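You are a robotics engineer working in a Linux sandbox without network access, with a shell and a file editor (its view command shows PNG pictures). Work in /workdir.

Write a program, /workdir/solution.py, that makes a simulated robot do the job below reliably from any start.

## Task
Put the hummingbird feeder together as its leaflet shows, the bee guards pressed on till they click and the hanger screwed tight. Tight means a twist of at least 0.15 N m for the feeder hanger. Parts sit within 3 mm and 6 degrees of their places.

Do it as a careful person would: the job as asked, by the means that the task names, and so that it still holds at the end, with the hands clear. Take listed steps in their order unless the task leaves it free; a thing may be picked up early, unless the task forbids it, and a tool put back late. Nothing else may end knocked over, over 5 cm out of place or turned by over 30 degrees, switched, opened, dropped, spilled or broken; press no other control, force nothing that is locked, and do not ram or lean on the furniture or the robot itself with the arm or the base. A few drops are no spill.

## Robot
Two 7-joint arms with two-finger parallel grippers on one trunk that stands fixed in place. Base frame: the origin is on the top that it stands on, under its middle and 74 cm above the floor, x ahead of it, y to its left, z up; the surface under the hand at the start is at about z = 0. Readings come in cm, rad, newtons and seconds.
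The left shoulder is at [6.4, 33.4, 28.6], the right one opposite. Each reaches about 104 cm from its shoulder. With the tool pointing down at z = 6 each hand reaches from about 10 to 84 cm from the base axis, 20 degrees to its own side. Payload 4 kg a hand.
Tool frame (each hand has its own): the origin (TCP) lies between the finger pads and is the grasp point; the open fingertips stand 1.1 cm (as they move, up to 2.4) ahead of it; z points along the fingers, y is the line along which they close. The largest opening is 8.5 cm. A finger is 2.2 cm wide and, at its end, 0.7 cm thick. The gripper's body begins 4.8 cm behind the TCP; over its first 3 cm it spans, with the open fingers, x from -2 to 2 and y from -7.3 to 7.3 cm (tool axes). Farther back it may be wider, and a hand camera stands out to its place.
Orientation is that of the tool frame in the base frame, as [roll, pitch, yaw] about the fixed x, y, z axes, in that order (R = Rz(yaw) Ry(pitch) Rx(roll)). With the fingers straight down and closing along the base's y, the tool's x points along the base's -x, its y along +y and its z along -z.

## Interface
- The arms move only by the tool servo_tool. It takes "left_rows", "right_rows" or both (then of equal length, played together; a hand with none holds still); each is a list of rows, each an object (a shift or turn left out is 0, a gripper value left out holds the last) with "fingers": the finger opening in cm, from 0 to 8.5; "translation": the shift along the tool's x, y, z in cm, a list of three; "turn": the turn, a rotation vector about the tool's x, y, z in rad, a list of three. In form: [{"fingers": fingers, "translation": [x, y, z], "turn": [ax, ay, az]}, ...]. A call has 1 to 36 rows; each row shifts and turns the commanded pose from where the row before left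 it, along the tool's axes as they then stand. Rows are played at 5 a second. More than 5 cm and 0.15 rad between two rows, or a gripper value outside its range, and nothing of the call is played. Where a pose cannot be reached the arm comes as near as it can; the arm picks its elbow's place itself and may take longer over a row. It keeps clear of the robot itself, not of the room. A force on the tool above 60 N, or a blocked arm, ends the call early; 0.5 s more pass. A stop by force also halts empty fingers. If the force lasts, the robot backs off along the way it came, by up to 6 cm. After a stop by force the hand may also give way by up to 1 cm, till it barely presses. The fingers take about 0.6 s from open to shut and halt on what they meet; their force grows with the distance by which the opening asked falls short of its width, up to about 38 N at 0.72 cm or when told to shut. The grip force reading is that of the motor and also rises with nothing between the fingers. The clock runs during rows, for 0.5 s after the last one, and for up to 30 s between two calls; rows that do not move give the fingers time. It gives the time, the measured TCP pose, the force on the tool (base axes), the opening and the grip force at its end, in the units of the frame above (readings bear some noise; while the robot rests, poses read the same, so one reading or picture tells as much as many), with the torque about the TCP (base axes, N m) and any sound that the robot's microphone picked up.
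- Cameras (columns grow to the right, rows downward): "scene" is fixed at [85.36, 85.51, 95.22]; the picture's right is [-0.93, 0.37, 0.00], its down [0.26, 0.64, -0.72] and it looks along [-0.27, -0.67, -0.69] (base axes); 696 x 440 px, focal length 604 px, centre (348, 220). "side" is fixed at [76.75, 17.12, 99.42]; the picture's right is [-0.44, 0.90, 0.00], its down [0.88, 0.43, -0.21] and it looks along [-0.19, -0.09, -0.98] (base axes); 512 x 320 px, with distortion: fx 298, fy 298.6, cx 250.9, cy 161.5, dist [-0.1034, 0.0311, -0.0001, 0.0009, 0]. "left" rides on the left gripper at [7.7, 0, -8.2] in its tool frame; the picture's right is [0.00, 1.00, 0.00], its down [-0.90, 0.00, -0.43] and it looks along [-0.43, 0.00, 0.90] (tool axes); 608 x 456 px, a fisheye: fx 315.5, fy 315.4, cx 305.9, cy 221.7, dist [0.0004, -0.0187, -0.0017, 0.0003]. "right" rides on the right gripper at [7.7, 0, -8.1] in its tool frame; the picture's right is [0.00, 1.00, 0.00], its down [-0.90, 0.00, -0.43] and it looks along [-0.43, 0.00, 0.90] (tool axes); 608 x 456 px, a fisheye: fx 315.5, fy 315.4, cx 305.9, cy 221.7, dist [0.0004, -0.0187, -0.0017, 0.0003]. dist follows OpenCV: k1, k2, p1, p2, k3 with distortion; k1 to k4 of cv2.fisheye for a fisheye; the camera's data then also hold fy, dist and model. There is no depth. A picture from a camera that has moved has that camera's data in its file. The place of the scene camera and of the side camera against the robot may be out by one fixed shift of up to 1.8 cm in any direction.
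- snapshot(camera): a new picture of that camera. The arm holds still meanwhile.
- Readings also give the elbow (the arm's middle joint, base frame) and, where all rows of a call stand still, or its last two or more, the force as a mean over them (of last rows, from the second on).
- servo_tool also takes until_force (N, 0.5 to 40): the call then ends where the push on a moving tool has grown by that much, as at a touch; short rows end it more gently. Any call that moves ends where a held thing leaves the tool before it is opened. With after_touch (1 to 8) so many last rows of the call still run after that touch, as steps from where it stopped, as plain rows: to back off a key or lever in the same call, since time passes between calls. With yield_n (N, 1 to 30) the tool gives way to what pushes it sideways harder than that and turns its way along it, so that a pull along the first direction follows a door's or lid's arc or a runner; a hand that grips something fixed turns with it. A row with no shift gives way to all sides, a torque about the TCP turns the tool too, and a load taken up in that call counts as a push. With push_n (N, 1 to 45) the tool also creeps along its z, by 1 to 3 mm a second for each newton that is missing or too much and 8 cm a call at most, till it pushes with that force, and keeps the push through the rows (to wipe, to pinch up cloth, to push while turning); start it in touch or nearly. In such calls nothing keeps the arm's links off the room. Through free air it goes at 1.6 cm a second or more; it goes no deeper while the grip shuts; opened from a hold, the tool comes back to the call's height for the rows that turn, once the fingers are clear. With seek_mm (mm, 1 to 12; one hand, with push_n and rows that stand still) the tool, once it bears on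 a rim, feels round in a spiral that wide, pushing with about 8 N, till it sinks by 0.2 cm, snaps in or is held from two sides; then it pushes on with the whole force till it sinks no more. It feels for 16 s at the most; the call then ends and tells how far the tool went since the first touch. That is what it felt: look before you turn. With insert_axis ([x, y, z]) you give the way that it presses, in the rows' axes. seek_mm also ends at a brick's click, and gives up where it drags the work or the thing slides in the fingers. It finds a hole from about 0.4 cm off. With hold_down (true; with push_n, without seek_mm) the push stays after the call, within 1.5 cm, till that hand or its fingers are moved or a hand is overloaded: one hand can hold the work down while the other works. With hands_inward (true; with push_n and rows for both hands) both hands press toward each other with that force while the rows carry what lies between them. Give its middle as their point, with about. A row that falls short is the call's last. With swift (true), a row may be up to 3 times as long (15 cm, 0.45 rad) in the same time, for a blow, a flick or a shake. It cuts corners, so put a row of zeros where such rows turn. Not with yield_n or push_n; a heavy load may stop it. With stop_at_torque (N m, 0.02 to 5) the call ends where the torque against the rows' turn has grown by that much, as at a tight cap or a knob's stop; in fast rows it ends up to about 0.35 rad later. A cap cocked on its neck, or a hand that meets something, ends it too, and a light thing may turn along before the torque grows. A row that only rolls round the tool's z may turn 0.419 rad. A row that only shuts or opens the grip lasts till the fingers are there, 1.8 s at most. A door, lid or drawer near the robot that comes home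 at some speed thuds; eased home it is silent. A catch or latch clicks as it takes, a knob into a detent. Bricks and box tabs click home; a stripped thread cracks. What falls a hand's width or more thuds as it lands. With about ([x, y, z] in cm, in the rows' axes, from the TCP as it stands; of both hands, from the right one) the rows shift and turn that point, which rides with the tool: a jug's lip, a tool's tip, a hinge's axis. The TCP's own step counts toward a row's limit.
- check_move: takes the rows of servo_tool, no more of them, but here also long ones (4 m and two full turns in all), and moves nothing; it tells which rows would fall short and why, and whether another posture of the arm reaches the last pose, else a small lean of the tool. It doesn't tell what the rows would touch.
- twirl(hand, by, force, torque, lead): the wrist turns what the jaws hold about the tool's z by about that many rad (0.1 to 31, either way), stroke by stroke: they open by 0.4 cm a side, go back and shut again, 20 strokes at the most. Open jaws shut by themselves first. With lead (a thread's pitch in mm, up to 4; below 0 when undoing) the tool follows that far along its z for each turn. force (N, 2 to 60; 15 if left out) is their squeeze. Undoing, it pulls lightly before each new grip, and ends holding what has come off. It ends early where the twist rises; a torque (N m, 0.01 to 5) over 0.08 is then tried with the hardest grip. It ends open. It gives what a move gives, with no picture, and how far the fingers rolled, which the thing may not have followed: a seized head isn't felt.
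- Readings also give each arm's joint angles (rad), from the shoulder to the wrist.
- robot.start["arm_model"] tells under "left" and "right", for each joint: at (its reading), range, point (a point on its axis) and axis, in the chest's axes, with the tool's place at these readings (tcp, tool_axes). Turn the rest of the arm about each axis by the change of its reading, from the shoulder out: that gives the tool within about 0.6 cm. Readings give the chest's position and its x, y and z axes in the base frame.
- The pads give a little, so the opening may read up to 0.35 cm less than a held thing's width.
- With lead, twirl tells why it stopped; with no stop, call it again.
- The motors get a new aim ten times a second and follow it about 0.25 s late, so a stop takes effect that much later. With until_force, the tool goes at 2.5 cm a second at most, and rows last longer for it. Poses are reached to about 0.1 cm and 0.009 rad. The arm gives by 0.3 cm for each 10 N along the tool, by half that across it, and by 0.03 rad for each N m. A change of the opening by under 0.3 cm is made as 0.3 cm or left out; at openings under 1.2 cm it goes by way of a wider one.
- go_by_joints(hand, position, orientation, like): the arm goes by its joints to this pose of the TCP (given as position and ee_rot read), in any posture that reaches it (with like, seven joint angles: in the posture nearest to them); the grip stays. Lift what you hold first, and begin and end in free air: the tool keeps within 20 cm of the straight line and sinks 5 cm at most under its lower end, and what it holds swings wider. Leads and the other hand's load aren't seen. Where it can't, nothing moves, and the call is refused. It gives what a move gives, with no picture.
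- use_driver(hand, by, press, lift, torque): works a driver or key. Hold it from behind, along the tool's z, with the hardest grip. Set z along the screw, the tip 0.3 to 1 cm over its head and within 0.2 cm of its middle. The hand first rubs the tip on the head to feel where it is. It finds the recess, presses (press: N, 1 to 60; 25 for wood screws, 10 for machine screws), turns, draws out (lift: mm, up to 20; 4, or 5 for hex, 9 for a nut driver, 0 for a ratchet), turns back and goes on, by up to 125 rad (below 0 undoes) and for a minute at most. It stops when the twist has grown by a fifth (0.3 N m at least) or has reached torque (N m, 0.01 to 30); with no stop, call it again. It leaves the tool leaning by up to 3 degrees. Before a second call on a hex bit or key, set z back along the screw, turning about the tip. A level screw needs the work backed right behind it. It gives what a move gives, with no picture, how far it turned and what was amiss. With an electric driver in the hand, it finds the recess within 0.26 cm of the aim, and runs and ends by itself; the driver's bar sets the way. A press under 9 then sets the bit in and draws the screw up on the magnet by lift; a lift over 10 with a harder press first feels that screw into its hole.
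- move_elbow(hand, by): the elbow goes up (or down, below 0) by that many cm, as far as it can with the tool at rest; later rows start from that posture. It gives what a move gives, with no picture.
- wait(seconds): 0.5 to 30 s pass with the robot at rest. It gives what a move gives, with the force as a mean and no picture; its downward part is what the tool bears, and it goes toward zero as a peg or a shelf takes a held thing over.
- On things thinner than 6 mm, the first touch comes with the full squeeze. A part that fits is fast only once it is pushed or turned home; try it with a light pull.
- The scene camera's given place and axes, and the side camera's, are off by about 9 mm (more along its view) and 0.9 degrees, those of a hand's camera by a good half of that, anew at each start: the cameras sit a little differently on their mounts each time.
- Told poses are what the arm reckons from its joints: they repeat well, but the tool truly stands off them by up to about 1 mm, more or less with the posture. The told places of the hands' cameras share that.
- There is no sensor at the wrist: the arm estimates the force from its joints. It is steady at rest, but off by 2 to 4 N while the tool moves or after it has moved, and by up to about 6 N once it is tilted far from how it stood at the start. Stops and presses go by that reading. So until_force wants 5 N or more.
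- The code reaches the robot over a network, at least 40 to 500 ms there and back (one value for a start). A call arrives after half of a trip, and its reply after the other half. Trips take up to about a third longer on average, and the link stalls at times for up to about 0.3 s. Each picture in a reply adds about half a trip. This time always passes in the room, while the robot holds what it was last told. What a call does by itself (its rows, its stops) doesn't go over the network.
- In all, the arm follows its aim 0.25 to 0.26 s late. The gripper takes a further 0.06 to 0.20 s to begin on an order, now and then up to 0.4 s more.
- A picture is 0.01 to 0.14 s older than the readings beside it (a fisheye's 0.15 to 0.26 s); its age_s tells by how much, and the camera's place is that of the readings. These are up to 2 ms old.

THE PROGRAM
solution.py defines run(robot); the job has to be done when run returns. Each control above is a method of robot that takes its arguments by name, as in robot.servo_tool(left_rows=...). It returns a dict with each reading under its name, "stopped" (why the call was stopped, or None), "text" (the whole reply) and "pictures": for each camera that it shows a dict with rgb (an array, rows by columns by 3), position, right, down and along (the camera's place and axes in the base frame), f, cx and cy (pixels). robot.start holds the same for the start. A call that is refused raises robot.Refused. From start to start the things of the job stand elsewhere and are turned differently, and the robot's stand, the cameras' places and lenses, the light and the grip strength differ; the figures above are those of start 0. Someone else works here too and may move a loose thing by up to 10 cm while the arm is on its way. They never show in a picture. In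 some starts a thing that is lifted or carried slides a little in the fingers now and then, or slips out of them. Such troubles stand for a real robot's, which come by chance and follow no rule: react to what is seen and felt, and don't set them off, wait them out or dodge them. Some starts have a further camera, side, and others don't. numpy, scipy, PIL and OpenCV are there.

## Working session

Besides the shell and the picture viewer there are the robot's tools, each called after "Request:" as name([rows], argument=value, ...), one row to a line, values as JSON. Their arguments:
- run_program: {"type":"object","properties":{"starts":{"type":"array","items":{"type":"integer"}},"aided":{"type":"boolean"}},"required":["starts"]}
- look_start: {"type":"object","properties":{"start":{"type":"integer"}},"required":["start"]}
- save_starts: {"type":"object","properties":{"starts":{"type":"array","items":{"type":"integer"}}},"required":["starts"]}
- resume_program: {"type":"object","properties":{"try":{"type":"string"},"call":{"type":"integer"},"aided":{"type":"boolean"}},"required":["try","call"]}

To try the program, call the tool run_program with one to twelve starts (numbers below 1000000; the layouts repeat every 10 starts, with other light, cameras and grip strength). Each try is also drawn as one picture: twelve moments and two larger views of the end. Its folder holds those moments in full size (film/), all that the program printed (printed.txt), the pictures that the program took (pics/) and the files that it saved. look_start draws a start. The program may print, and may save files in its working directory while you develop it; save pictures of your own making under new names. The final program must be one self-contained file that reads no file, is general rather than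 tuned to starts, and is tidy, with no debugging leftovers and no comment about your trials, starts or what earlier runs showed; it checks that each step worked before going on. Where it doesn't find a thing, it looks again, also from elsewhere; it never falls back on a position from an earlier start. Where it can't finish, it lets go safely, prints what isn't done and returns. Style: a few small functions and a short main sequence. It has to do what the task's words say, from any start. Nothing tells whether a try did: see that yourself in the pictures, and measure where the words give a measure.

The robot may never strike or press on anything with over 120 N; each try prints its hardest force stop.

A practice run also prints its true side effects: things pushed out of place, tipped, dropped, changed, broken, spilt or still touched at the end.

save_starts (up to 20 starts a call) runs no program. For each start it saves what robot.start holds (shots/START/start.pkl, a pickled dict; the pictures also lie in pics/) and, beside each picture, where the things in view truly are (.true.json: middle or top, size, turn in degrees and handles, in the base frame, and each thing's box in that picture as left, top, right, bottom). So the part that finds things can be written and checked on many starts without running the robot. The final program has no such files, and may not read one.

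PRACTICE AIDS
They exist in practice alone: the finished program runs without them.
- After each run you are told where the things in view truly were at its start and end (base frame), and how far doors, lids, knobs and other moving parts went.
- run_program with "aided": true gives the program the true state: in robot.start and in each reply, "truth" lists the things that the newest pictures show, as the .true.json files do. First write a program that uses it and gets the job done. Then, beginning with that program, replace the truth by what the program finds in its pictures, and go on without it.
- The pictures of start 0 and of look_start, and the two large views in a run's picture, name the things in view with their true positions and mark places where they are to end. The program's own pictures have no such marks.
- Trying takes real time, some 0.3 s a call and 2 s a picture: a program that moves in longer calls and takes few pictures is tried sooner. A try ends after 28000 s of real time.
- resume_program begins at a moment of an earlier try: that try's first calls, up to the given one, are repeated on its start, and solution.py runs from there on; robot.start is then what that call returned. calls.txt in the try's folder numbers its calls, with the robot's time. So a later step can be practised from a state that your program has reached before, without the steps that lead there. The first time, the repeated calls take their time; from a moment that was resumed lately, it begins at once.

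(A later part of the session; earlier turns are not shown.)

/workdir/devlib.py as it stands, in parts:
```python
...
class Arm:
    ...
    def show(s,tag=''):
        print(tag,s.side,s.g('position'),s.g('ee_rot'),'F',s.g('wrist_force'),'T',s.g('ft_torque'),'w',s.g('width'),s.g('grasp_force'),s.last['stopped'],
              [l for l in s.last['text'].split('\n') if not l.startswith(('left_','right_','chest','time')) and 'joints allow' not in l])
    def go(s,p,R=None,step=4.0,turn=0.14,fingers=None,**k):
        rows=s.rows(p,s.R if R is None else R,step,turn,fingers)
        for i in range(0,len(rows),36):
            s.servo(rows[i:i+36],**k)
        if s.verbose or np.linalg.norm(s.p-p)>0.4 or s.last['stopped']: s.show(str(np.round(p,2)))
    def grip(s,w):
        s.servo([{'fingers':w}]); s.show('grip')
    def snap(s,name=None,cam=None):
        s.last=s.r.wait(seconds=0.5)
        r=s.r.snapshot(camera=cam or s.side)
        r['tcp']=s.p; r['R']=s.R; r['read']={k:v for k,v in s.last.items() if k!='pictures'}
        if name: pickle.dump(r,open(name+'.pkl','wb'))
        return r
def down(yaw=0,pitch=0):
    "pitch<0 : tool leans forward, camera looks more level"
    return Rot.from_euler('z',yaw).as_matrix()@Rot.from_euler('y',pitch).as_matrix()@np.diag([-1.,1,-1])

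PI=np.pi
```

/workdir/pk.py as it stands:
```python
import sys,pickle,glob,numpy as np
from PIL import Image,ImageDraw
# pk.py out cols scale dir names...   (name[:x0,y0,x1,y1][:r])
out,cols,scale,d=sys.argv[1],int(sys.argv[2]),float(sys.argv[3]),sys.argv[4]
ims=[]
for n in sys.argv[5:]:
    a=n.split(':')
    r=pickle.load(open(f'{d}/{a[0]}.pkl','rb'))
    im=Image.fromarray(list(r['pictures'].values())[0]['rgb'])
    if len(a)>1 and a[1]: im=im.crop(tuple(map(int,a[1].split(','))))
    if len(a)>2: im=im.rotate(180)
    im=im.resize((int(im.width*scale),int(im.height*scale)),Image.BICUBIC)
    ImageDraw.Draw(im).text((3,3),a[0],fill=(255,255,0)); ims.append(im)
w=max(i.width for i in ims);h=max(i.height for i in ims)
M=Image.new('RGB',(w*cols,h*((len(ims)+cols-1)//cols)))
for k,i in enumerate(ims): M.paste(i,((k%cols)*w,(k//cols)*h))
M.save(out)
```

View /workdir/v/a.png

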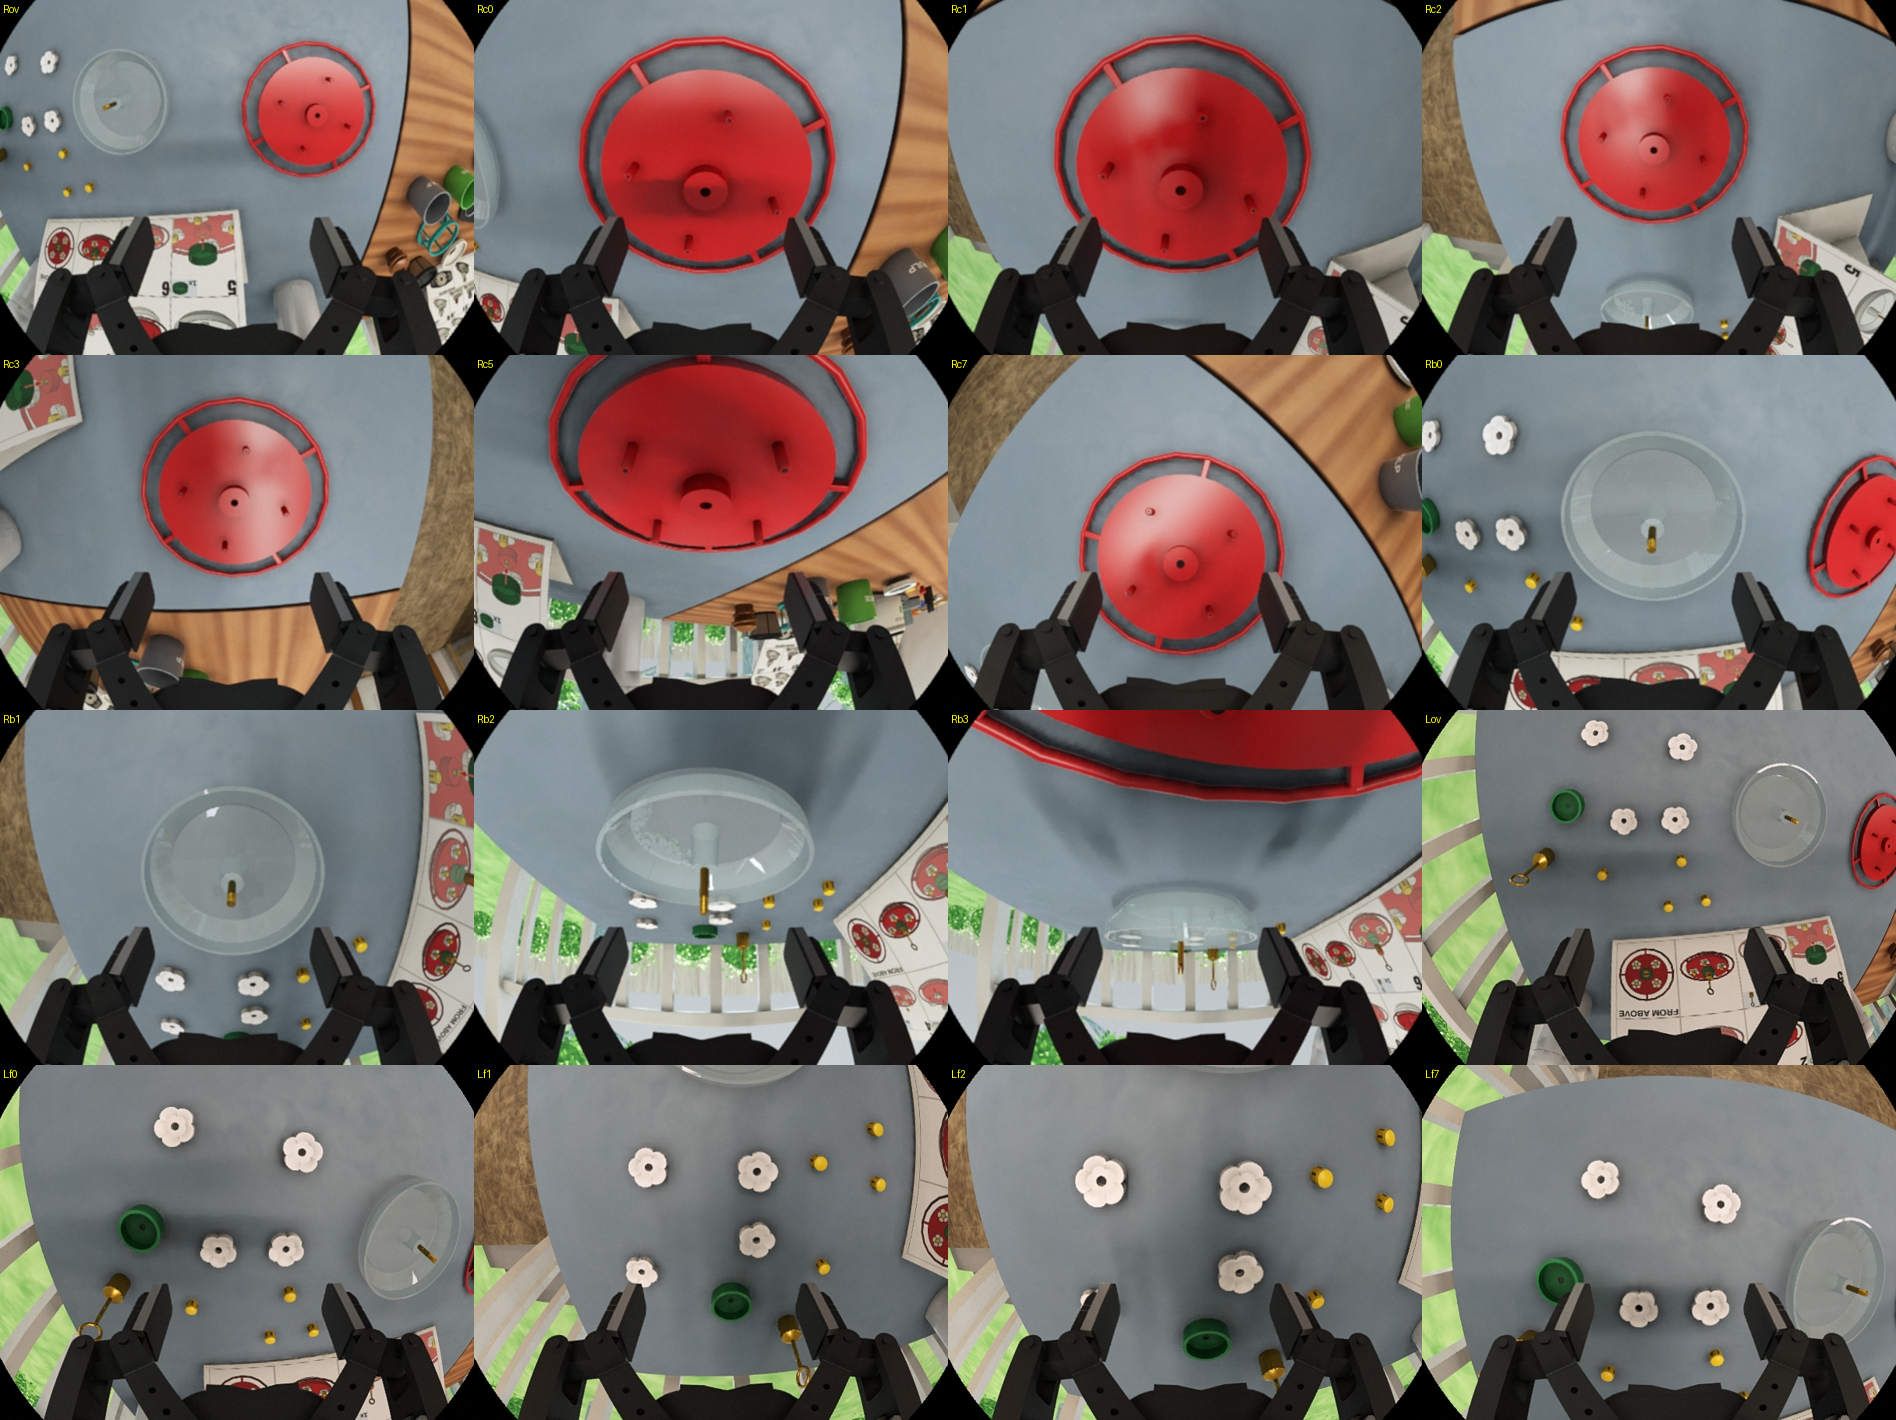

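```bash
cd /workdir; cat > cam.py <<'EOF'
import numpy as np, cv2, pickle
from scipy.spatial.transform import Rotation as Rot
from scipy.optimize import least_squares
from scipy import ndimage as ndi
class View:
    def __init__(s,pic,fix=np.zeros(6)):
        s.pic=pic; s.rgb=pic['rgb']; s.set(fix)
    def set(s,fix):
        p=s.pic; A=np.array([p['right'],p['down'],p['along']]).T
        s.o=p['position']+A@fix[:3]; s.A=A@Rot.from_rotvec(fix[3:]).as_matrix(); return s
    def proj(s,P):
        p=s.pic; c=(np.asarray(P,float)-s.o)@s.A
        r=np.hypot(c[...,0],c[...,1])+1e-12; t=np.arctan2(r,c[...,2]); k=p['dist']
        d=t*(1+k[0]*t**2+k[1]*t**4+k[2]*t**6+k[3]*t**8)/r
        return np.stack([p['f']*d*c[...,0]+p['cx'],p['fy']*d*c[...,1]+p['cy']],-1)
    def ray(s,uv):
        p=s.pic; uv=np.asarray(uv,float); x=(uv[...,0]-p['cx'])/p['f']; y=(uv[...,1]-p['cy'])/p['fy']
        d=np.hypot(x,y)+1e-12; t=d.copy(); k=p['dist']
        for _ in range(6): t=d/(1+k[0]*t**2+k[1]*t**4+k[2]*t**6+k[3]*t**8)
        return np.stack([np.sin(t)*x/d,np.sin(t)*y/d,np.cos(t)],-1)@s.A.T
    def plane(s,uv,z):
        r=s.ray(uv); return s.o+r*((z-s.o[2])/r[...,2])[...,None]
    def ortho(s,c,half,res=0.02):
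        g=np.arange(-half,half+1e-9,res); X,Y=np.meshgrid(g,g)
        uv=s.proj(np.stack([c[0]+X,c[1]+Y,0*X+c[2]],-1)).astype(np.float32)
        return cv2.remap(s.rgb,uv[...,0],uv[...,1],cv2.INTER_CUBIC)
    def side(s,c,half,z0,z1,res=0.02):
        d=np.array(c[:2])-s.o[:2]; d/=np.linalg.norm(d); t=np.array([d[1],-d[0]])
        g=np.arange(-half,half+1e-9,res); X,Z=np.meshgrid(g,np.arange(z1,z0-1e-9,-res))
        uv=s.proj(np.stack([c[0]+X*t[0],c[1]+X*t[1],Z],-1)).astype(np.float32)
        return cv2.remap(s.rgb,uv[...,0],uv[...,1],cv2.INTER_CUBIC)
def load(d,n,fix=np.zeros(6)):
    r=pickle.load(open(f'{d}/{n}.pkl','rb')); v=View(list(r['pictures'].values())[0],np.array(fix)); v.r=r; return v
def circ(c,r,n=40,a0=0):
    a=a0+np.arange(n)*2*np.pi/n
    return np.array(c)+r*np.stack([np.cos(a),np.sin(a),0*a],-1)
def hole(v,c,r,ch=0,span=0.22):
    "fit dark circle in the plane z=c[2]; returns centre, radius, rms"
    img=ndi.gaussian_filter(v.rgb[...,ch].astype(float),0.6); c=np.array(c,float)
    for it in range(4):
        a=np.arange(36)*2*np.pi/36; N=np.stack([np.cos(a),np.sin(a),0*a],-1)
        t=np.linspace(-span,span,45)
        uv=v.proj(c+N[:,None]*(r+t)[None,:,None])
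        I=ndi.map_coordinates(img,[uv[...,1],uv[...,0]],order=3)
        g=np.gradient(I,axis=1); k=np.argmax(g,1)
        P=c+N*(r+t[k])[:,None]
        o=least_squares(lambda x:np.hypot(P[:,0]-x[0],P[:,1]-x[1])-x[2],[c[0],c[1],r],loss='soft_l1',f_scale=0.02)
        c[:2]=o.x[:2]; r=o.x[2]
    return c,r,np.sqrt(np.mean(o.fun**2))
def darkspot(v,c,half=1.0,ch=0):
    im=v.ortho(c,half,0.05)[...,ch].astype(float)
    s=ndi.gaussian_filter(im,10)-ndi.gaussian_filter(im,3)
    i,j=np.unravel_index(np.argmax(s),s.shape)
    return np.array([c[0]-half+j*0.05,c[1]-half+i*0.05,c[2]])
def ba(views,obs,P0,zprior=None):
    P0=np.array(P0)
    def f(x):
        P=x[6:].reshape(-1,3); out=[]
        for v in views: v.set(x[:6])
        for i,j,uv in obs: out.append(views[i].proj(P[j])-uv)
        out.append(x[:3]/3.0); out.append(x[3:6]/0.05)
        return np.concatenate(out)
    o=least_squares(f,np.r_[np.zeros(6),P0.ravel()],loss='soft_l1',f_scale=0.5,x_scale='jac'); f(o.x)
    return o.x[:6],o.x[6:].reshape(-1,3),o.fun[:-6].reshape(-1,2)
EOF
cat > t1.py <<'EOF'
from cam import *
import json,sys
np.set_printoptions(precision=3,suppress=True,linewidth=150)
for D in ['runs/005_start5','runs/005_start0']:
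    tr=json.load(open(D+'/truth.json'))
    F=[np.array(t['centre'])+[0,0,0.3] for t in tr if t['name']=='feeder flower']
    views=[load(D,f'Lf{k}') for k in range(8)]+[load(D,'Lov')]
    P=F
    for rep in range(2):
        obs=[];rr=[]
        for i,v in enumerate(views):
            for j,p in enumerate(P):
                uv=v.proj(p)
                if not(30<uv[0]<578 and 20<uv[1]<260): continue
                c=darkspot(v,p) if rep==0 else p
                c,r,e=hole(v,c,0.35)
                if e<0.05: obs.append((i,j,v.proj(c))); rr.append(r)
        fix,P,res=ba(views,obs,P)
    print(D,'L fix',fix,'\n',P,'\n',np.array(F)[:,:2].ravel(),'r',np.median(rr),len(obs),'rms',np.sqrt((res**2).mean()))
    for i in range(9): print(i,np.array([r for o,r in zip(obs,res) if o[0]==i]).ravel())
    np.save(D+'/fixL.npy',fix)
    c=[np.array(t['centre']) for t in tr if t['name']=='feeder cover'][0]; c[2]=2.6
    views=[load(D,f'Rc{k}') for k in range(8)]+[load(D,'Rov')]
    P=[c]
    for rep in range(2):
        obs=[];rr=[]
        for i,v in enumerate(views):
            q=darkspot(v,P[0]) if rep==0 else P[0]
            q,r,e=hole(v,q,0.35); obs.append((i,0,v.proj(q))); rr.append(r)
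        fix,P,res=ba(views,obs,P)
    print('R fix',fix,P,c,np.array(rr),res.ravel())
    np.save(D+'/fixR.npy',fix)
EOF
python3 t1.py
```

```text
runs/005_start5 L fix [-0.442 -0.31  -1.392 -0.003 -0.003 -0.002] 
 [[56.071  9.764  0.739]
 [58.526 21.282  0.678]
 [46.035 10.607  0.722]
 [45.894 17.684  0.716]] 
 [56.2 10.  58.6 21.5 46.2 10.8 46.  17.9] r 0.36862619512848016 26 rms 0.15955365507613783
0 [ 0.025  0.146  0.122  0.059 -0.051  0.039 -0.059  0.169]
1 [-0.007  0.156 -0.035  0.287 -0.084 -0.058]
2 [ 0.13  -0.259  0.124 -0.21 ]
3 [-0.237 -0.12  -0.246 -0.163]
4 [-0.305  0.109 -0.351  0.194]
5 [ 0.317 -0.163  0.142  0.026  0.165 -0.007  0.312 -0.134]
6 [ 0.076  0.247  0.05  -0.01   0.079 -0.168]
7 [ 0.127 -0.021  0.088  0.16 ]
8 [-0.065 -0.071 -0.206 -0.194 -0.006  0.026 -0.165 -0.011]
R fix [ 0.305 -0.246 -0.845 -0.003  0.008 -0.002] [[ 45.643 -31.162   2.304]] [ 45.6 -31.2   2.6] [0.343 0.352 0.328 0.329 0.346 0.342 0.35  0.339 0.299] [-0.196 -0.125  0.343 -0.161 -0.001  0.069  0.048  0.222 -0.221 -0.006  0.33  -0.032 -0.146  0.106 -0.159  0.138  0.077 -0.216]
runs/005_start0 L fix [ 0.019  0.374  0.4   -0.004  0.003 -0.007] 
 [[61.425  9.146  0.704]
 [54.637 10.393  0.735]
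 [47.067  9.298  0.75 ]
 [48.239 19.455  0.805]] 
 [61.5  9.1 54.7 10.4 47.1  9.4 48.3 19.5] r 0.3587970021019574 26 rms 0.20101646829901637
0 [ 0.132  0.063 -0.106  0.281 -0.044  0.131 -0.095  0.053]
1 [-0.18   0.388 -0.188  0.388 -0.25   0.407]
2 [ 0.013 -0.084  0.057  0.06  -0.12  -0.143]
3 [ 0.371 -0.082  0.104  0.078]
4 [-0.234 -0.113 -0.406  0.036 -0.17   0.065]
5 [-0.031 -0.355  0.059 -0.201  0.103 -0.246]
6 [-0.132 -0.106  0.243 -0.051  0.226 -0.016]
7 [ 0.286  0.051  0.338 -0.209]
8 [ 0.066 -0.103  0.24   0.167 -0.2   -0.344]
R fix [-0.444 -0.303 -0.167 -0.001  0.002 -0.006] [[ 51.995 -30.106   2.389]] [ 52.  -30.1   2.6] [0.349 0.344 0.328 0.327 0.349 0.345 0.346 0.341 0.32 ] [ 0.147 -0.179  0.254  0.206 -0.16   0.074  0.116  0.063 -0.222  0.256 -0.171 -0.353  0.067  0.17  -0.05  -0.281  0.022 -0.012]
```

```bash
cd /workdir; cat > t2.py <<'EOF'
from cam import *
from PIL import Image,ImageDraw
np.set_printoptions(precision=3,suppress=True,linewidth=150)
D='runs/005_start5'; fR=np.load(D+'/fixR.npy'); fL=np.load(D+'/fixL.npy')
def grid(im,x0,y0,res,step=0.5,flip=True):
    im=Image.fromarray(im); d=ImageDraw.Draw(im,'RGBA'); W,H=im.size
    for x in np.arange(np.ceil(x0/step)*step,x0+W*res,step):
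        d.line([((x-x0)/res,0),((x-x0)/res,H)],fill=(0,255,255,70 if abs(x-round(x))>.1 else 130)); 
        if abs(x-round(x))<.1: d.text(((x-x0)/res+1,0),f'{x:.0f}',fill='yellow')
    for y in np.arange(np.floor(y0/step)*step,y0-H*res,-step):
        d.line([(0,(y0-y)/res),(W,(y0-y)/res)],fill=(0,255,255,70 if abs(y-round(y))>.1 else 130))
        if abs(y-round(y))<.1: d.text((0,(y0-y)/res),f'{y:.0f}',fill='yellow')
    return im
if __name__=='__main__':
    # stud by triangulation of colour centroid line
    vs=[load(D,f'Rb{k}',fR) for k in range(6)]
    def f(x):
        out=[]
        for v in vs:
            im=v.side([x[0],x[1]],0.8,4.3,6.3,0.04).astype(float); w=np.clip((im[...,0]-im[...,2])/(im.sum(-1)+1)-0.03,0,0.1).sum(0)
            out.append((w*np.arange(-0.8,0.8001,0.04)).sum()/w.sum())
        return out
    o=least_squares(f,[47.9,-4.2],diff_step=1e-3); print(o.x,o.fun); b=o.x
    M=Image.new('RGB',(1700,1400))
    M.paste(grid(vs[3].side(b,8.4,-0.5,7.5,0.015),-8.4,7.5,0.015),(0,0))
    M.paste(grid(vs[2].side(b,1.5,2.5,7.5,0.008),-1.5,7.5,0.008),(1150,0))
    c=[45.643,-31.162,2.3]
    v=load(D,'Rc5',fR); M.paste(grid(v.side(c,8.4,-0.5,5,0.015),-8.4,5,0.015),(0,560))
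    M.save('v/a.png')
    # cover features
    vs=[load(D,f'Rc{k}',fR) for k in range(8)]
    for name,r0,z0,span in [('disc',7.9,1.2,0.4),('hub',1.5,2.3,0.25)]:
      for z in [z0-0.2,z0-0.1,z0,z0+0.1,z0+0.2]:
        out=[]
        for v in [vs[k] for k in (1,2,3,7)]:
            v2=View(dict(v.pic,rgb=255-v.rgb),fR)
            q,r,e=hole(v2,[c[0],c[1],z],r0,0,span); out.append([q[0]-c[0],q[1]-c[1],r,e])
        print(name,z,np.array(out).ravel())
    for k in range(4):
        a=np.radians(119+45+90*k); p=np.array([c[0]+5.4*np.cos(a),c[1]+5.4*np.sin(a),3.0])
        row=[v.ortho(p,1.0,0.01) for v in vs]
        for im in row: im[100,:]=255; im[:,100]=255
        M2=np.hstack(row) if k==0 else np.vstack([M2,np.hstack(row)])
    Image.fromarray(M2).save('v/b.png')
EOF
python3 t2.py
```

```text
[47.973 -4.14 ] [ 0.003 -0.005  0.036 -0.009  0.023 -0.006]
disc 1.0 [ 0.038  0.097  8.082  0.074 -0.     0.052  8.031  0.028 -0.013 -0.043  8.012  0.022 -0.038  0.017  8.052  0.024]
disc 1.0999999999999999 [ 0.032  0.043  8.033  0.074 -0.002  0.018  7.997  0.028 -0.005 -0.006  7.979  0.021 -0.027  0.003  8.016  0.024]
disc 1.2 [ 0.028 -0.011  7.98   0.074 -0.005 -0.019  7.963  0.027 -0.006  0.026  7.945  0.023 -0.015 -0.01   7.98   0.024]
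disc 1.3 [ 0.026 -0.063  7.93   0.073 -0.009 -0.054  7.93   0.028  0.002  0.062  7.911  0.02  -0.003 -0.025  7.944  0.023]
disc 1.4 [ 0.02  -0.117  7.879  0.074 -0.011 -0.089  7.897  0.028  0.005  0.097  7.877  0.021  0.008 -0.043  7.906  0.022]
hub 2.0999999999999996 [ 0.028  0.111  1.549  0.024  0.006  0.039  1.531  0.022 -0.02  -0.034  1.524  0.054 -0.04   0.009  1.525  0.013]
hub 2.1999999999999997 [ 0.025  0.053  1.539  0.025  0.004  0.002  1.526  0.024 -0.016  0.003  1.516  0.053 -0.026 -0.007  1.519  0.013]
hub 2.3 [ 0.02  -0.002  1.528  0.024 -0.    -0.032  1.518  0.032 -0.012  0.038  1.51   0.053 -0.016 -0.022  1.511  0.013]
hub 2.4 [ 0.016 -0.06   1.518  0.024 -0.002 -0.072  1.511  0.022 -0.008  0.075  1.503  0.053 -0.004 -0.038  1.504  0.013]
hub 2.5 [ 0.012 -0.116  1.507  0.024 -0.005 -0.11   1.504  0.022 -0.003  0.11   1.497  0.053  0.008 -0.054  1.496  0.013]
```

View /workdir/v/a.png

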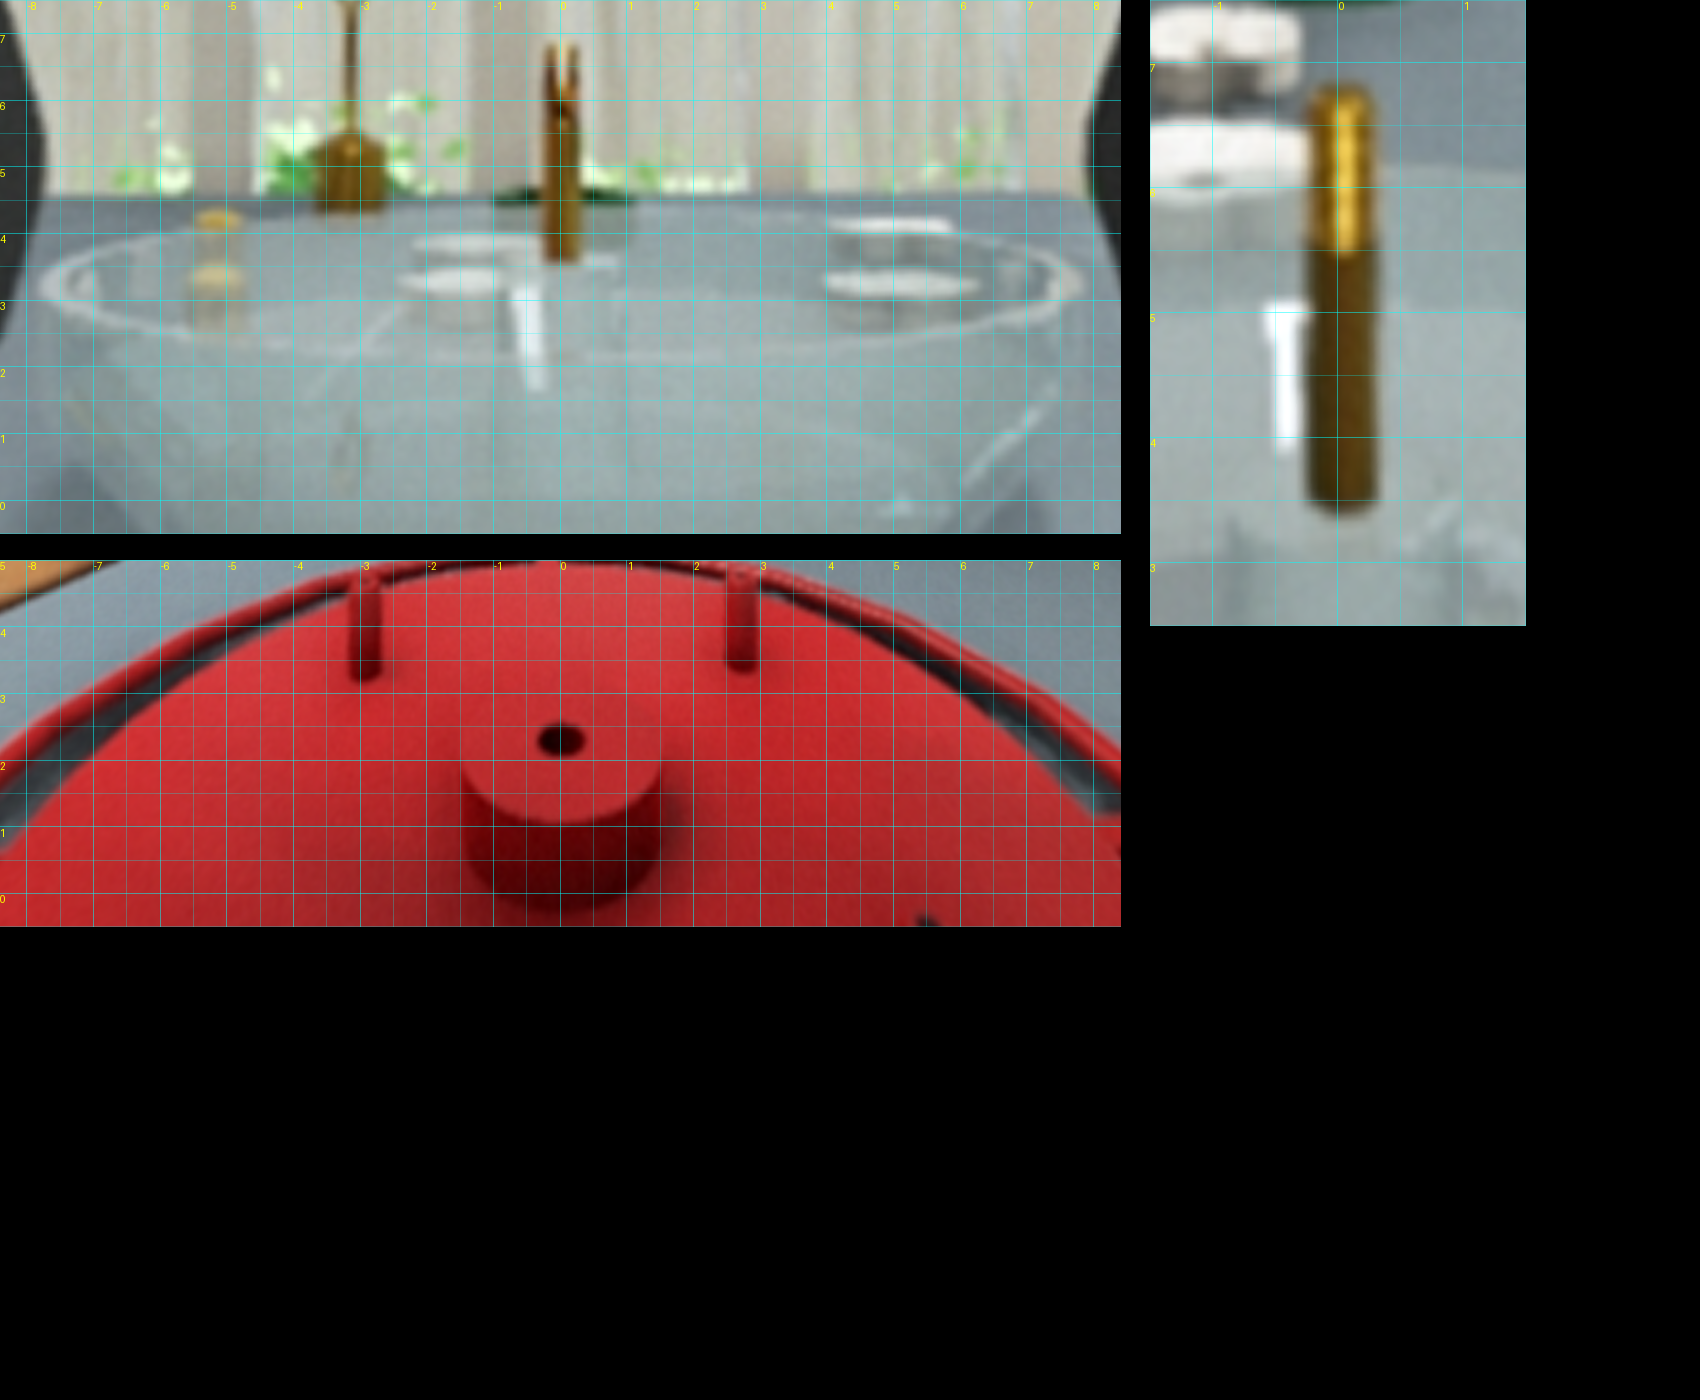

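View /workdir/v/b.png

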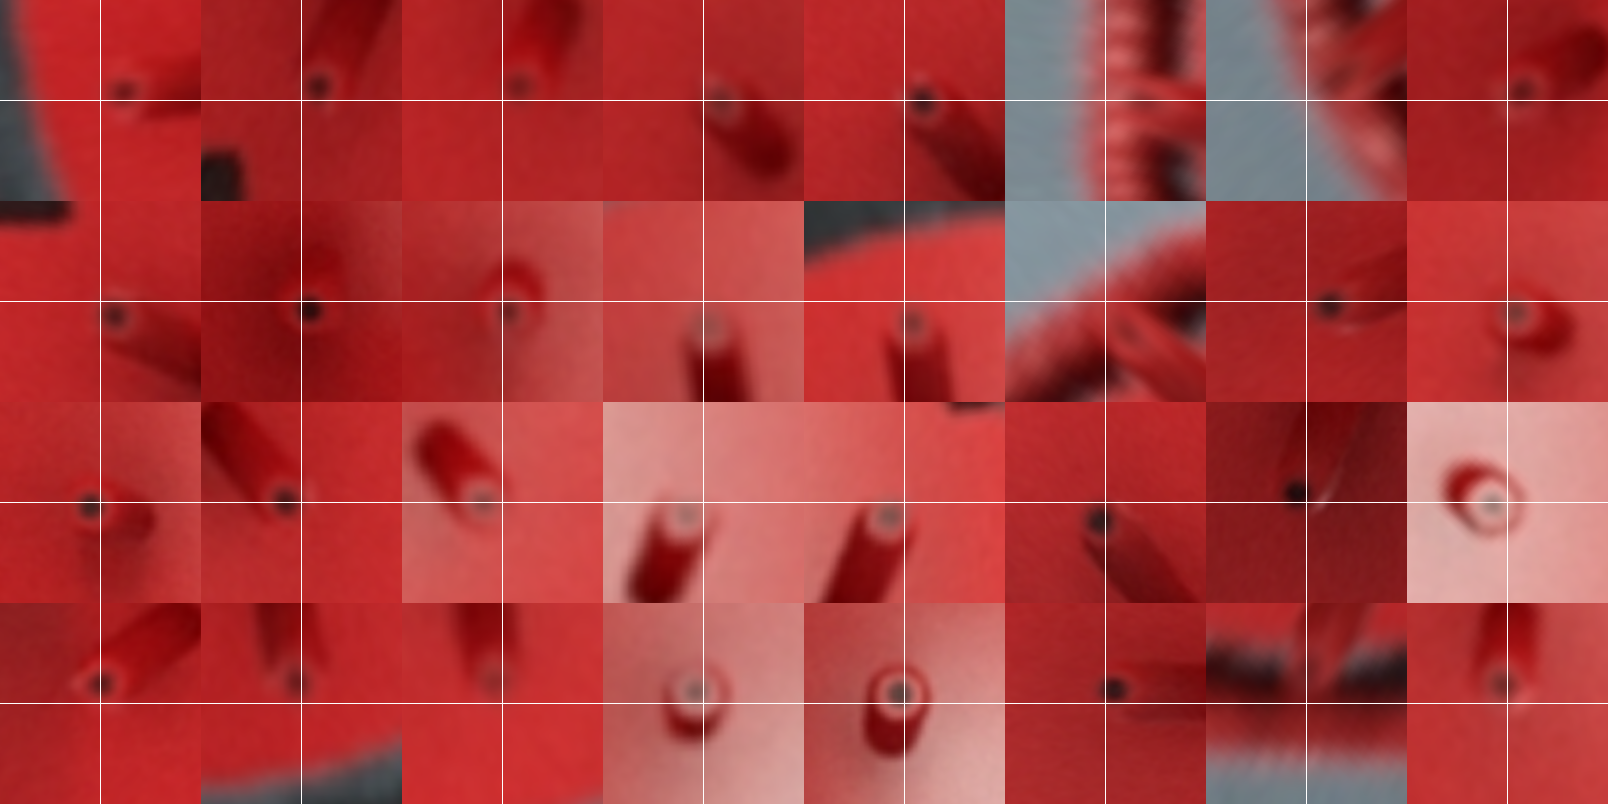

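```bash
cd /workdir; cat >> devlib.py <<'EOF'
import json
def T(robot,name): return [np.array(t['centre']) for t in robot.start['truth'] if t['name']==name]
def home(a,pos,like=[0,0.4,0,1.4,0,1.35,0]):
    p=a.p; p[2]=max(p[2],36); a.go(p)
    a.last=a.r.go_by_joints(hand=a.side,position=pos,orientation=[PI,0,0],like=like)
def fine(a,p,R=None,n=3):
    R=a.R if R is None else R
    for i in range(n):
        a.go(p,R)
        e=a.p-p
        if np.abs(e).max()<0.025: break
    print('fine',i,np.round(e,2))
def tru(r,*names):
    for t in r.get('truth',[]):
        if any(n in t['name'] for n in names): print('   TRUE',t['name'],t['centre'],t['yaw'],t['tilt'],t['foot_top_z'],{k:v for k,v in t.items() if k not in('name','centre','yaw','tilt','foot_top_z','box','size')})
EOF
cat devlib.py > solution.py; cat >> solution.py <<'EOF'
def run(robot):
    L,R=Arm(robot,'left'),Arm(robot,'right')
    home(R,[46,-30,34]); home(L,[46,25,34])
    c=np.array([45.643,-31.162,0]); b=np.array([47.99,-4.14,0]); Z=np.array([0,0,1.])
    Rg=down(PI+np.radians(29))
    R.go(c+6*Z,Rg,fingers=4.5); fine(R,c+5*Z,Rg); R.go(c+3.65*Z,Rg,step=0.7); R.show('pre'); R.snap('pre')
    R.grip(0); R.snap('held0')
    R.go(c+5*Z,Rg,step=0.7); R.show('lift'); tru(R.snap('held1'),'cover')
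    Rg=down(PI)
    R.go(c+12*Z,Rg); R.snap('held2')
    R.go(b+12*Z+[-6,-12,0],Rg); R.snap('held3')
    R.go(b+12*Z+[-12,0,0],Rg); R.snap('held4')
    for off in [0.35,0.2,0.12,0.06,0]:
        p=b+[0,off,0]
        R.go(p+11*Z,Rg); fine(R,p+10.3*Z,Rg); R.show('above')
        R.go(p+5.5*Z,Rg,step=0.25,until_force=6); R.show('off %.2f'%off)
        print(R.last['text'].split('\n')[-3:])
        tru(R.snap('in%d'%(off*100)),'cover','basin')
        if R.p[2]<7: break
    R.grip(4.5); R.go(R.p+6*Z); tru(R.snap('done'),'cover','basin')
EOF
```

```text
(no output)
```

Request:
run_program(starts=[5], aided=true)

```text
start 5: the program ran to its end; ended at 57 s after 44 calls; force stops 0; side effects: none; picture: runs/006_start5/film.png
truly, at the start (base frame, cm): nectar basin middle [47.9, -4.2, 3.4], turned 61.0 degrees; feeder cover middle [45.6, -31.2, 1.5], turned 119.0 degrees; feeder flower middle [56.2, 10.0, 0.5], turned 83.0 degrees; feeder flower middle [58.6, 21.5, 0.5], turned 112.0 degrees; feeder flower middle [46.2, 10.8, 0.5], turned 128.0 degrees; feeder flower middle [46.0, 17.9, 0.5], turned 127.0 degrees; ant moat middle [48.5, 26.0, 0.9], turned 113.0 degrees; bee guard middle [40.1, 9.7, 0.8], turned 105.0 degrees; bee guard middle [37.8, 21.5, 0.8], turned 109.0 degrees; bee guard middle [33.5, 5.6, 0.8], turned 68.0 degrees; bee guard middle [32.4, 11.5, 0.8], turned 106.0 degrees; feeder hanger middle [40.8, 30.6, 5.3], turned 74.0 degrees; feeder leaflet middle [17.7, -0.8, 13.3], turned 96.0 degrees
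truly, at the end (base frame, cm): nectar basin middle [48.0, -4.0, 3.4], turned 61.0 degrees; feeder cover middle [47.9, -4.0, 4.3], turned 90.0 degrees; feeder flower middle [56.2, 10.0, 0.5], turned 83.0 degrees; feeder flower middle [58.6, 21.5, 0.5], turned 112.0 degrees; feeder flower middle [46.2, 10.8, 0.5], turned 128.0 degrees; feeder flower middle [46.0, 17.9, 0.5], turned 127.0 degrees; ant moat middle [48.5, 26.0, 0.9], turned 113.0 degrees; bee guard middle [40.1, 9.7, 0.8], turned 105.0 degrees; bee guard middle [37.8, 21.5, 0.8], turned 109.0 degrees; bee guard middle [33.5, 5.6, 0.8], turned 68.0 degrees; bee guard middle [32.4, 11.5, 0.8], turned 106.0 degrees; feeder hanger middle [40.8, 30.6, 5.3], turned 74.0 degrees; feeder leaflet middle [17.7, -0.8, 13.3], turned 96.0 degrees
 0.35 right [48.07, -3.82, 9.62] [3.141, -0.005, 0.004] F [-3.4, 1.4, -1.0] T [0.07, -0.62, 0.08] w 2.99 38.7 stopped in row 5 (right hand): the force on the tool changed by as much as was asked; the commanded pose now lies on the row's line, as far along as the tool got ["stopped in row 5 (right hand): the force on the tool changed by as much as was asked; the commanded pose now lies on the row's line, as far along as the tool got"]
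['chest position: [0.01, 0.0, 28.58]', 'chest axes: [[1.0, 0.0, 0.0], [0.0, 1.0, 0.0], [0.0, 0.0, 1.0]]', "stopped in row 5 (right hand): the force on the tool changed by as much as was asked; the commanded pose now lies on the row's line, as far along as the tool got"]
   TRUE nectar basin [48.0, -4.0, 3.4] 61.0 0 [0.0, 6.8] {}
   TRUE feeder cover [48.0, -3.9, 7.4] 89.0 0 [5.8, 8.9] {}
fine 2 [ 0.04 -0.04  0.  ]
above right [48.03, -3.98, 10.3] [3.138, 0.005, 0.003] F [-1.7, -1.5, -2.0] T [0.42, -0.3, 0.08] w 2.99 38.5 None []
[47.99 -3.94  5.5 ] right [47.96, -3.91, 6.49] [-3.14, 0.003, -0.002] F [-1.7, -0.3, 1.0] T [0.25, -0.26, -0.07] w 2.99 38.7 stopped in row 18 (right hand): the force on the tool changed by as much as was asked; the commanded pose now lies on the row's line, as far along as the tool got ["stopped in row 18 (right hand): the force on the tool changed by as much as was asked; the commanded pose now lies on the row's line, as far along as the tool got"]
off 0.20 right [47.96, -3.91, 6.49] [-3.14, 0.003, -0.002] F [-1.7, -0.3, 1.0] T [0.25, -0.26, -0.07] w 2.99 38.7 stopped in row 18 (right hand): the force on the tool changed by as much as was asked; the commanded pose now lies on the row's line, as far along as the tool got ["stopped in row 18 (right hand): the force on the tool changed by as much as was asked; the commanded pose now lies on the row's line, as far along as the tool got"]
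['chest position: [0.01, 0.0, 28.58]', 'chest axes: [[1.0, 0.0, 0.0], [0.0, 1.0, 0.0], [0.0, 0.0, 1.0]]', "stopped in row 18 (right hand): the force on the tool changed by as much as was asked; the commanded pose now lies on the row's line, as far along as the tool got"]
   TRUE nectar basin [48.0, -4.0, 3.4] 61.0 0 [0.0, 6.8] {}
   TRUE feeder cover [47.9, -4.0, 4.3] 90.0 0 [2.8, 5.8] {}
grip right [47.96, -3.91, 6.49] [-3.14, 0.003, -0.002] F [-1.5, 0.1, 0.6] T [0.15, -0.26, -0.09] w 4.52 0.1 None []
   TRUE nectar basin [48.0, -4.0, 3.4] 61.0 0 [0.0, 6.8] {}
   TRUE feeder cover [47.9, -4.0, 4.3] 90.0 0 [2.8, 5.8] {}
```

```bash
cd /workdir; D=runs/006_start5; head -14 $D/printed.txt | cut -c1-220; python3 pk.py v/a.png 3 0.9 $D pre held0 held1 held3 held4 done; sed -i "s/'joints allow' not in l/'joints allow' not in l and not l.startswith('stopped')/; s/s.g('grasp_force'),s.last\['stopped'\],/s.g('grasp_force'),(s.last['stopped'] or '')[:100],/" devlib.py
```

```text
fine 2 [-0.06  0.02  0.01]
pre right [45.6, -31.15, 3.65] [-3.136, 0.005, 0.513] F [0.0, -1.4, 0.1] T [0.52, -0.06, 0.07] w 4.52 0.0 None []
grip right [45.62, -31.15, 3.68] [-3.138, 0.005, 0.513] F [0.1, -1.8, 0.5] T [0.53, 0.04, 0.08] w 2.99 39.0 None []
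lift right [45.61, -31.12, 5.01] [3.14, 0.0, 0.504] F [0.1, -0.7, 0.3] T [0.33, -0.01, -0.03] w 2.99 38.3 None []
   TRUE feeder cover [45.5, -31.2, 2.8] 119.0 0 [1.2, 4.4] {}
fine 2 [ 0.03 -0.04 -0.14]
above right [48.02, -3.83, 10.16] [-3.14, -0.005, 0.004] F [-1.3, 1.3, -2.2] T [0.02, -0.24, 0.03] w 2.99 39.3 None []
[47.99 -3.79  5.5 ] right [48.07, -3.82, 9.62] [3.141, -0.005, 0.004] F [-3.4, 1.4, -1.0] T [0.07, -0.62, 0.08] w 2.99 38.7 stopped in row 5 (right hand): the force on the tool changed by as much as was asked; the comman
off 0.35 right [48.07, -3.82, 9.62] [3.141, -0.005, 0.004] F [-3.4, 1.4, -1.0] T [0.07, -0.62, 0.08] w 2.99 38.7 stopped in row 5 (right hand): the force on the tool changed by as much as was asked; the commanded pose no
['chest position: [0.01, 0.0, 28.58]', 'chest axes: [[1.0, 0.0, 0.0], [0.0, 1.0, 0.0], [0.0, 0.0, 1.0]]', "stopped in row 5 (right hand): the force on the tool changed by as much as was asked; the commanded pose now lies
   TRUE nectar basin [48.0, -4.0, 3.4] 61.0 0 [0.0, 6.8] {}
   TRUE feeder cover [48.0, -3.9, 7.4] 89.0 0 [5.8, 8.9] {}
fine 2 [ 0.04 -0.04  0.  ]
above right [48.03, -3.98, 10.3] [3.138, 0.005, 0.003] F [-1.7, -1.5, -2.0] T [0.42, -0.3, 0.08] w 2.99 38.5 None []
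```

View /workdir/v/a.png

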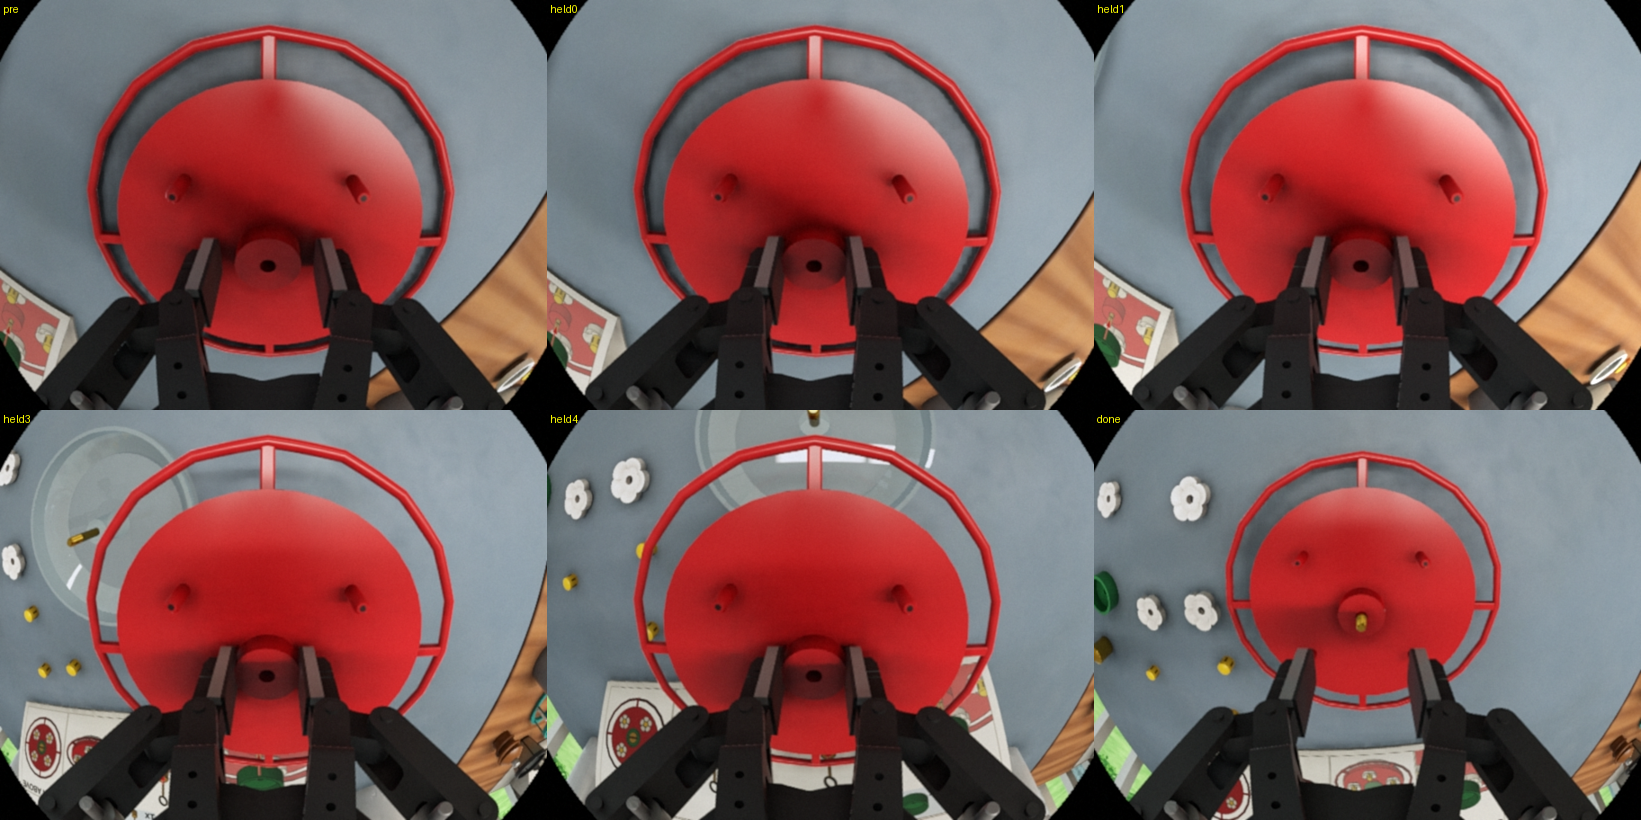

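```bash
cd /workdir; cat devlib.py > solution.py; cat >> solution.py <<'EOF'
def run(robot):
    L,R=Arm(robot,'left'),Arm(robot,'right')
    Z=np.array([0,0,1.])
    R.go([40,-35,25])
    b=np.array([47.85,-4.2,0])
    L.go(b+20*Z,down(PI)); L.snap('A0')
    k=1
    for yaw,z in [(0,11),(1.57,11),(-1.57,11)]:
        L.go(b+z*Z,down(PI+yaw)); L.snap(f'A{k}'); k+=1
    L.go(b+20*Z,down(PI))
    for nm,p,z in [('F',[56.07,9.76,0],6),('G',[40.0,9.5,0],6),('M',[48.4,25.8,0],6),('H',[40.7,30.4,0],15)]:
        p=np.array(p); L.go(p+20*Z,down(PI)); k=0
        for yaw,pit in [(0,0),(1.57 if nm!='M' else -1.57,0),(0,-0.6)]:
            L.go(p+z*Z,down(PI+yaw,pit)); L.snap(f'{nm}{k}'); k+=1
        if nm=='H':
            L.go(p+[3,0,12],down(PI,-0.75)); L.go(p+[3,0,8],down(PI,-0.75)); L.snap('H3'); L.go(p+[5,0,14],down(PI,-0.75))
        L.go(p+20*Z,down(PI))
EOF
```

```text
(no output)
```

Request:
resume_program(try="runs/006_start5", call=44, aided=true)

```text
start 5: the program ran to its end; ended at 144 s after 63 calls; force stops 0; side effects: none; picture: runs/007_start5/film.png
truly, at the start (base frame, cm): nectar basin middle [47.9, -4.2, 3.4], turned 61.0 degrees; feeder cover middle [45.6, -31.2, 1.5], turned 119.0 degrees; feeder flower middle [56.2, 10.0, 0.5], turned 83.0 degrees; feeder flower middle [58.6, 21.5, 0.5], turned 112.0 degrees; feeder flower middle [46.2, 10.8, 0.5], turned 128.0 degrees; feeder flower middle [46.0, 17.9, 0.5], turned 127.0 degrees; ant moat middle [48.5, 26.0, 0.9], turned 113.0 degrees; bee guard middle [40.1, 9.7, 0.8], turned 105.0 degrees; bee guard middle [37.8, 21.5, 0.8], turned 109.0 degrees; bee guard middle [33.5, 5.6, 0.8], turned 68.0 degrees; bee guard middle [32.4, 11.5, 0.8], turned 106.0 degrees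; feeder hanger middle [40.8, 30.6, 5.3], turned 74.0 degrees; feeder leaflet middle [17.7, -0.8, 13.3], turned 96.0 degrees
truly, at the end (base frame, cm): nectar basin middle [48.0, -4.0, 3.4], turned 61.0 degrees; feeder cover middle [47.9, -4.0, 4.3], turned 90.0 degrees; feeder flower middle [56.2, 10.0, 0.5], turned 83.0 degrees; feeder flower middle [58.6, 21.5, 0.5], turned 112.0 degrees; feeder flower middle [46.2, 10.8, 0.5], turned 128.0 degrees; feeder flower middle [46.0, 17.9, 0.5], turned 127.0 degrees; ant moat middle [48.5, 26.0, 0.9], turned 113.0 degrees; bee guard middle [40.1, 9.7, 0.8], turned 105.0 degrees; bee guard middle [37.8, 21.5, 0.8], turned 109.0 degrees; bee guard middle [33.5, 5.6, 0.8], turned 68.0 degrees; bee guard middle [32.4, 11.5, 0.8], turned 106.0 degrees; feeder hanger middle [40.8, 30.6, 5.3], turned 74.0 degrees; pulp cup middle [32.0, -56.2, 3.5], turned 90.0 degrees; juicer auger middle [15.5, -55.8, 3.5], turned 90.0 degrees; juice cup middle [34.5, -66.8, 3.5], turned 90.0 degrees; feeder leaflet middle [17.7, -0.8, 13.3], turned 96.0 degrees
```

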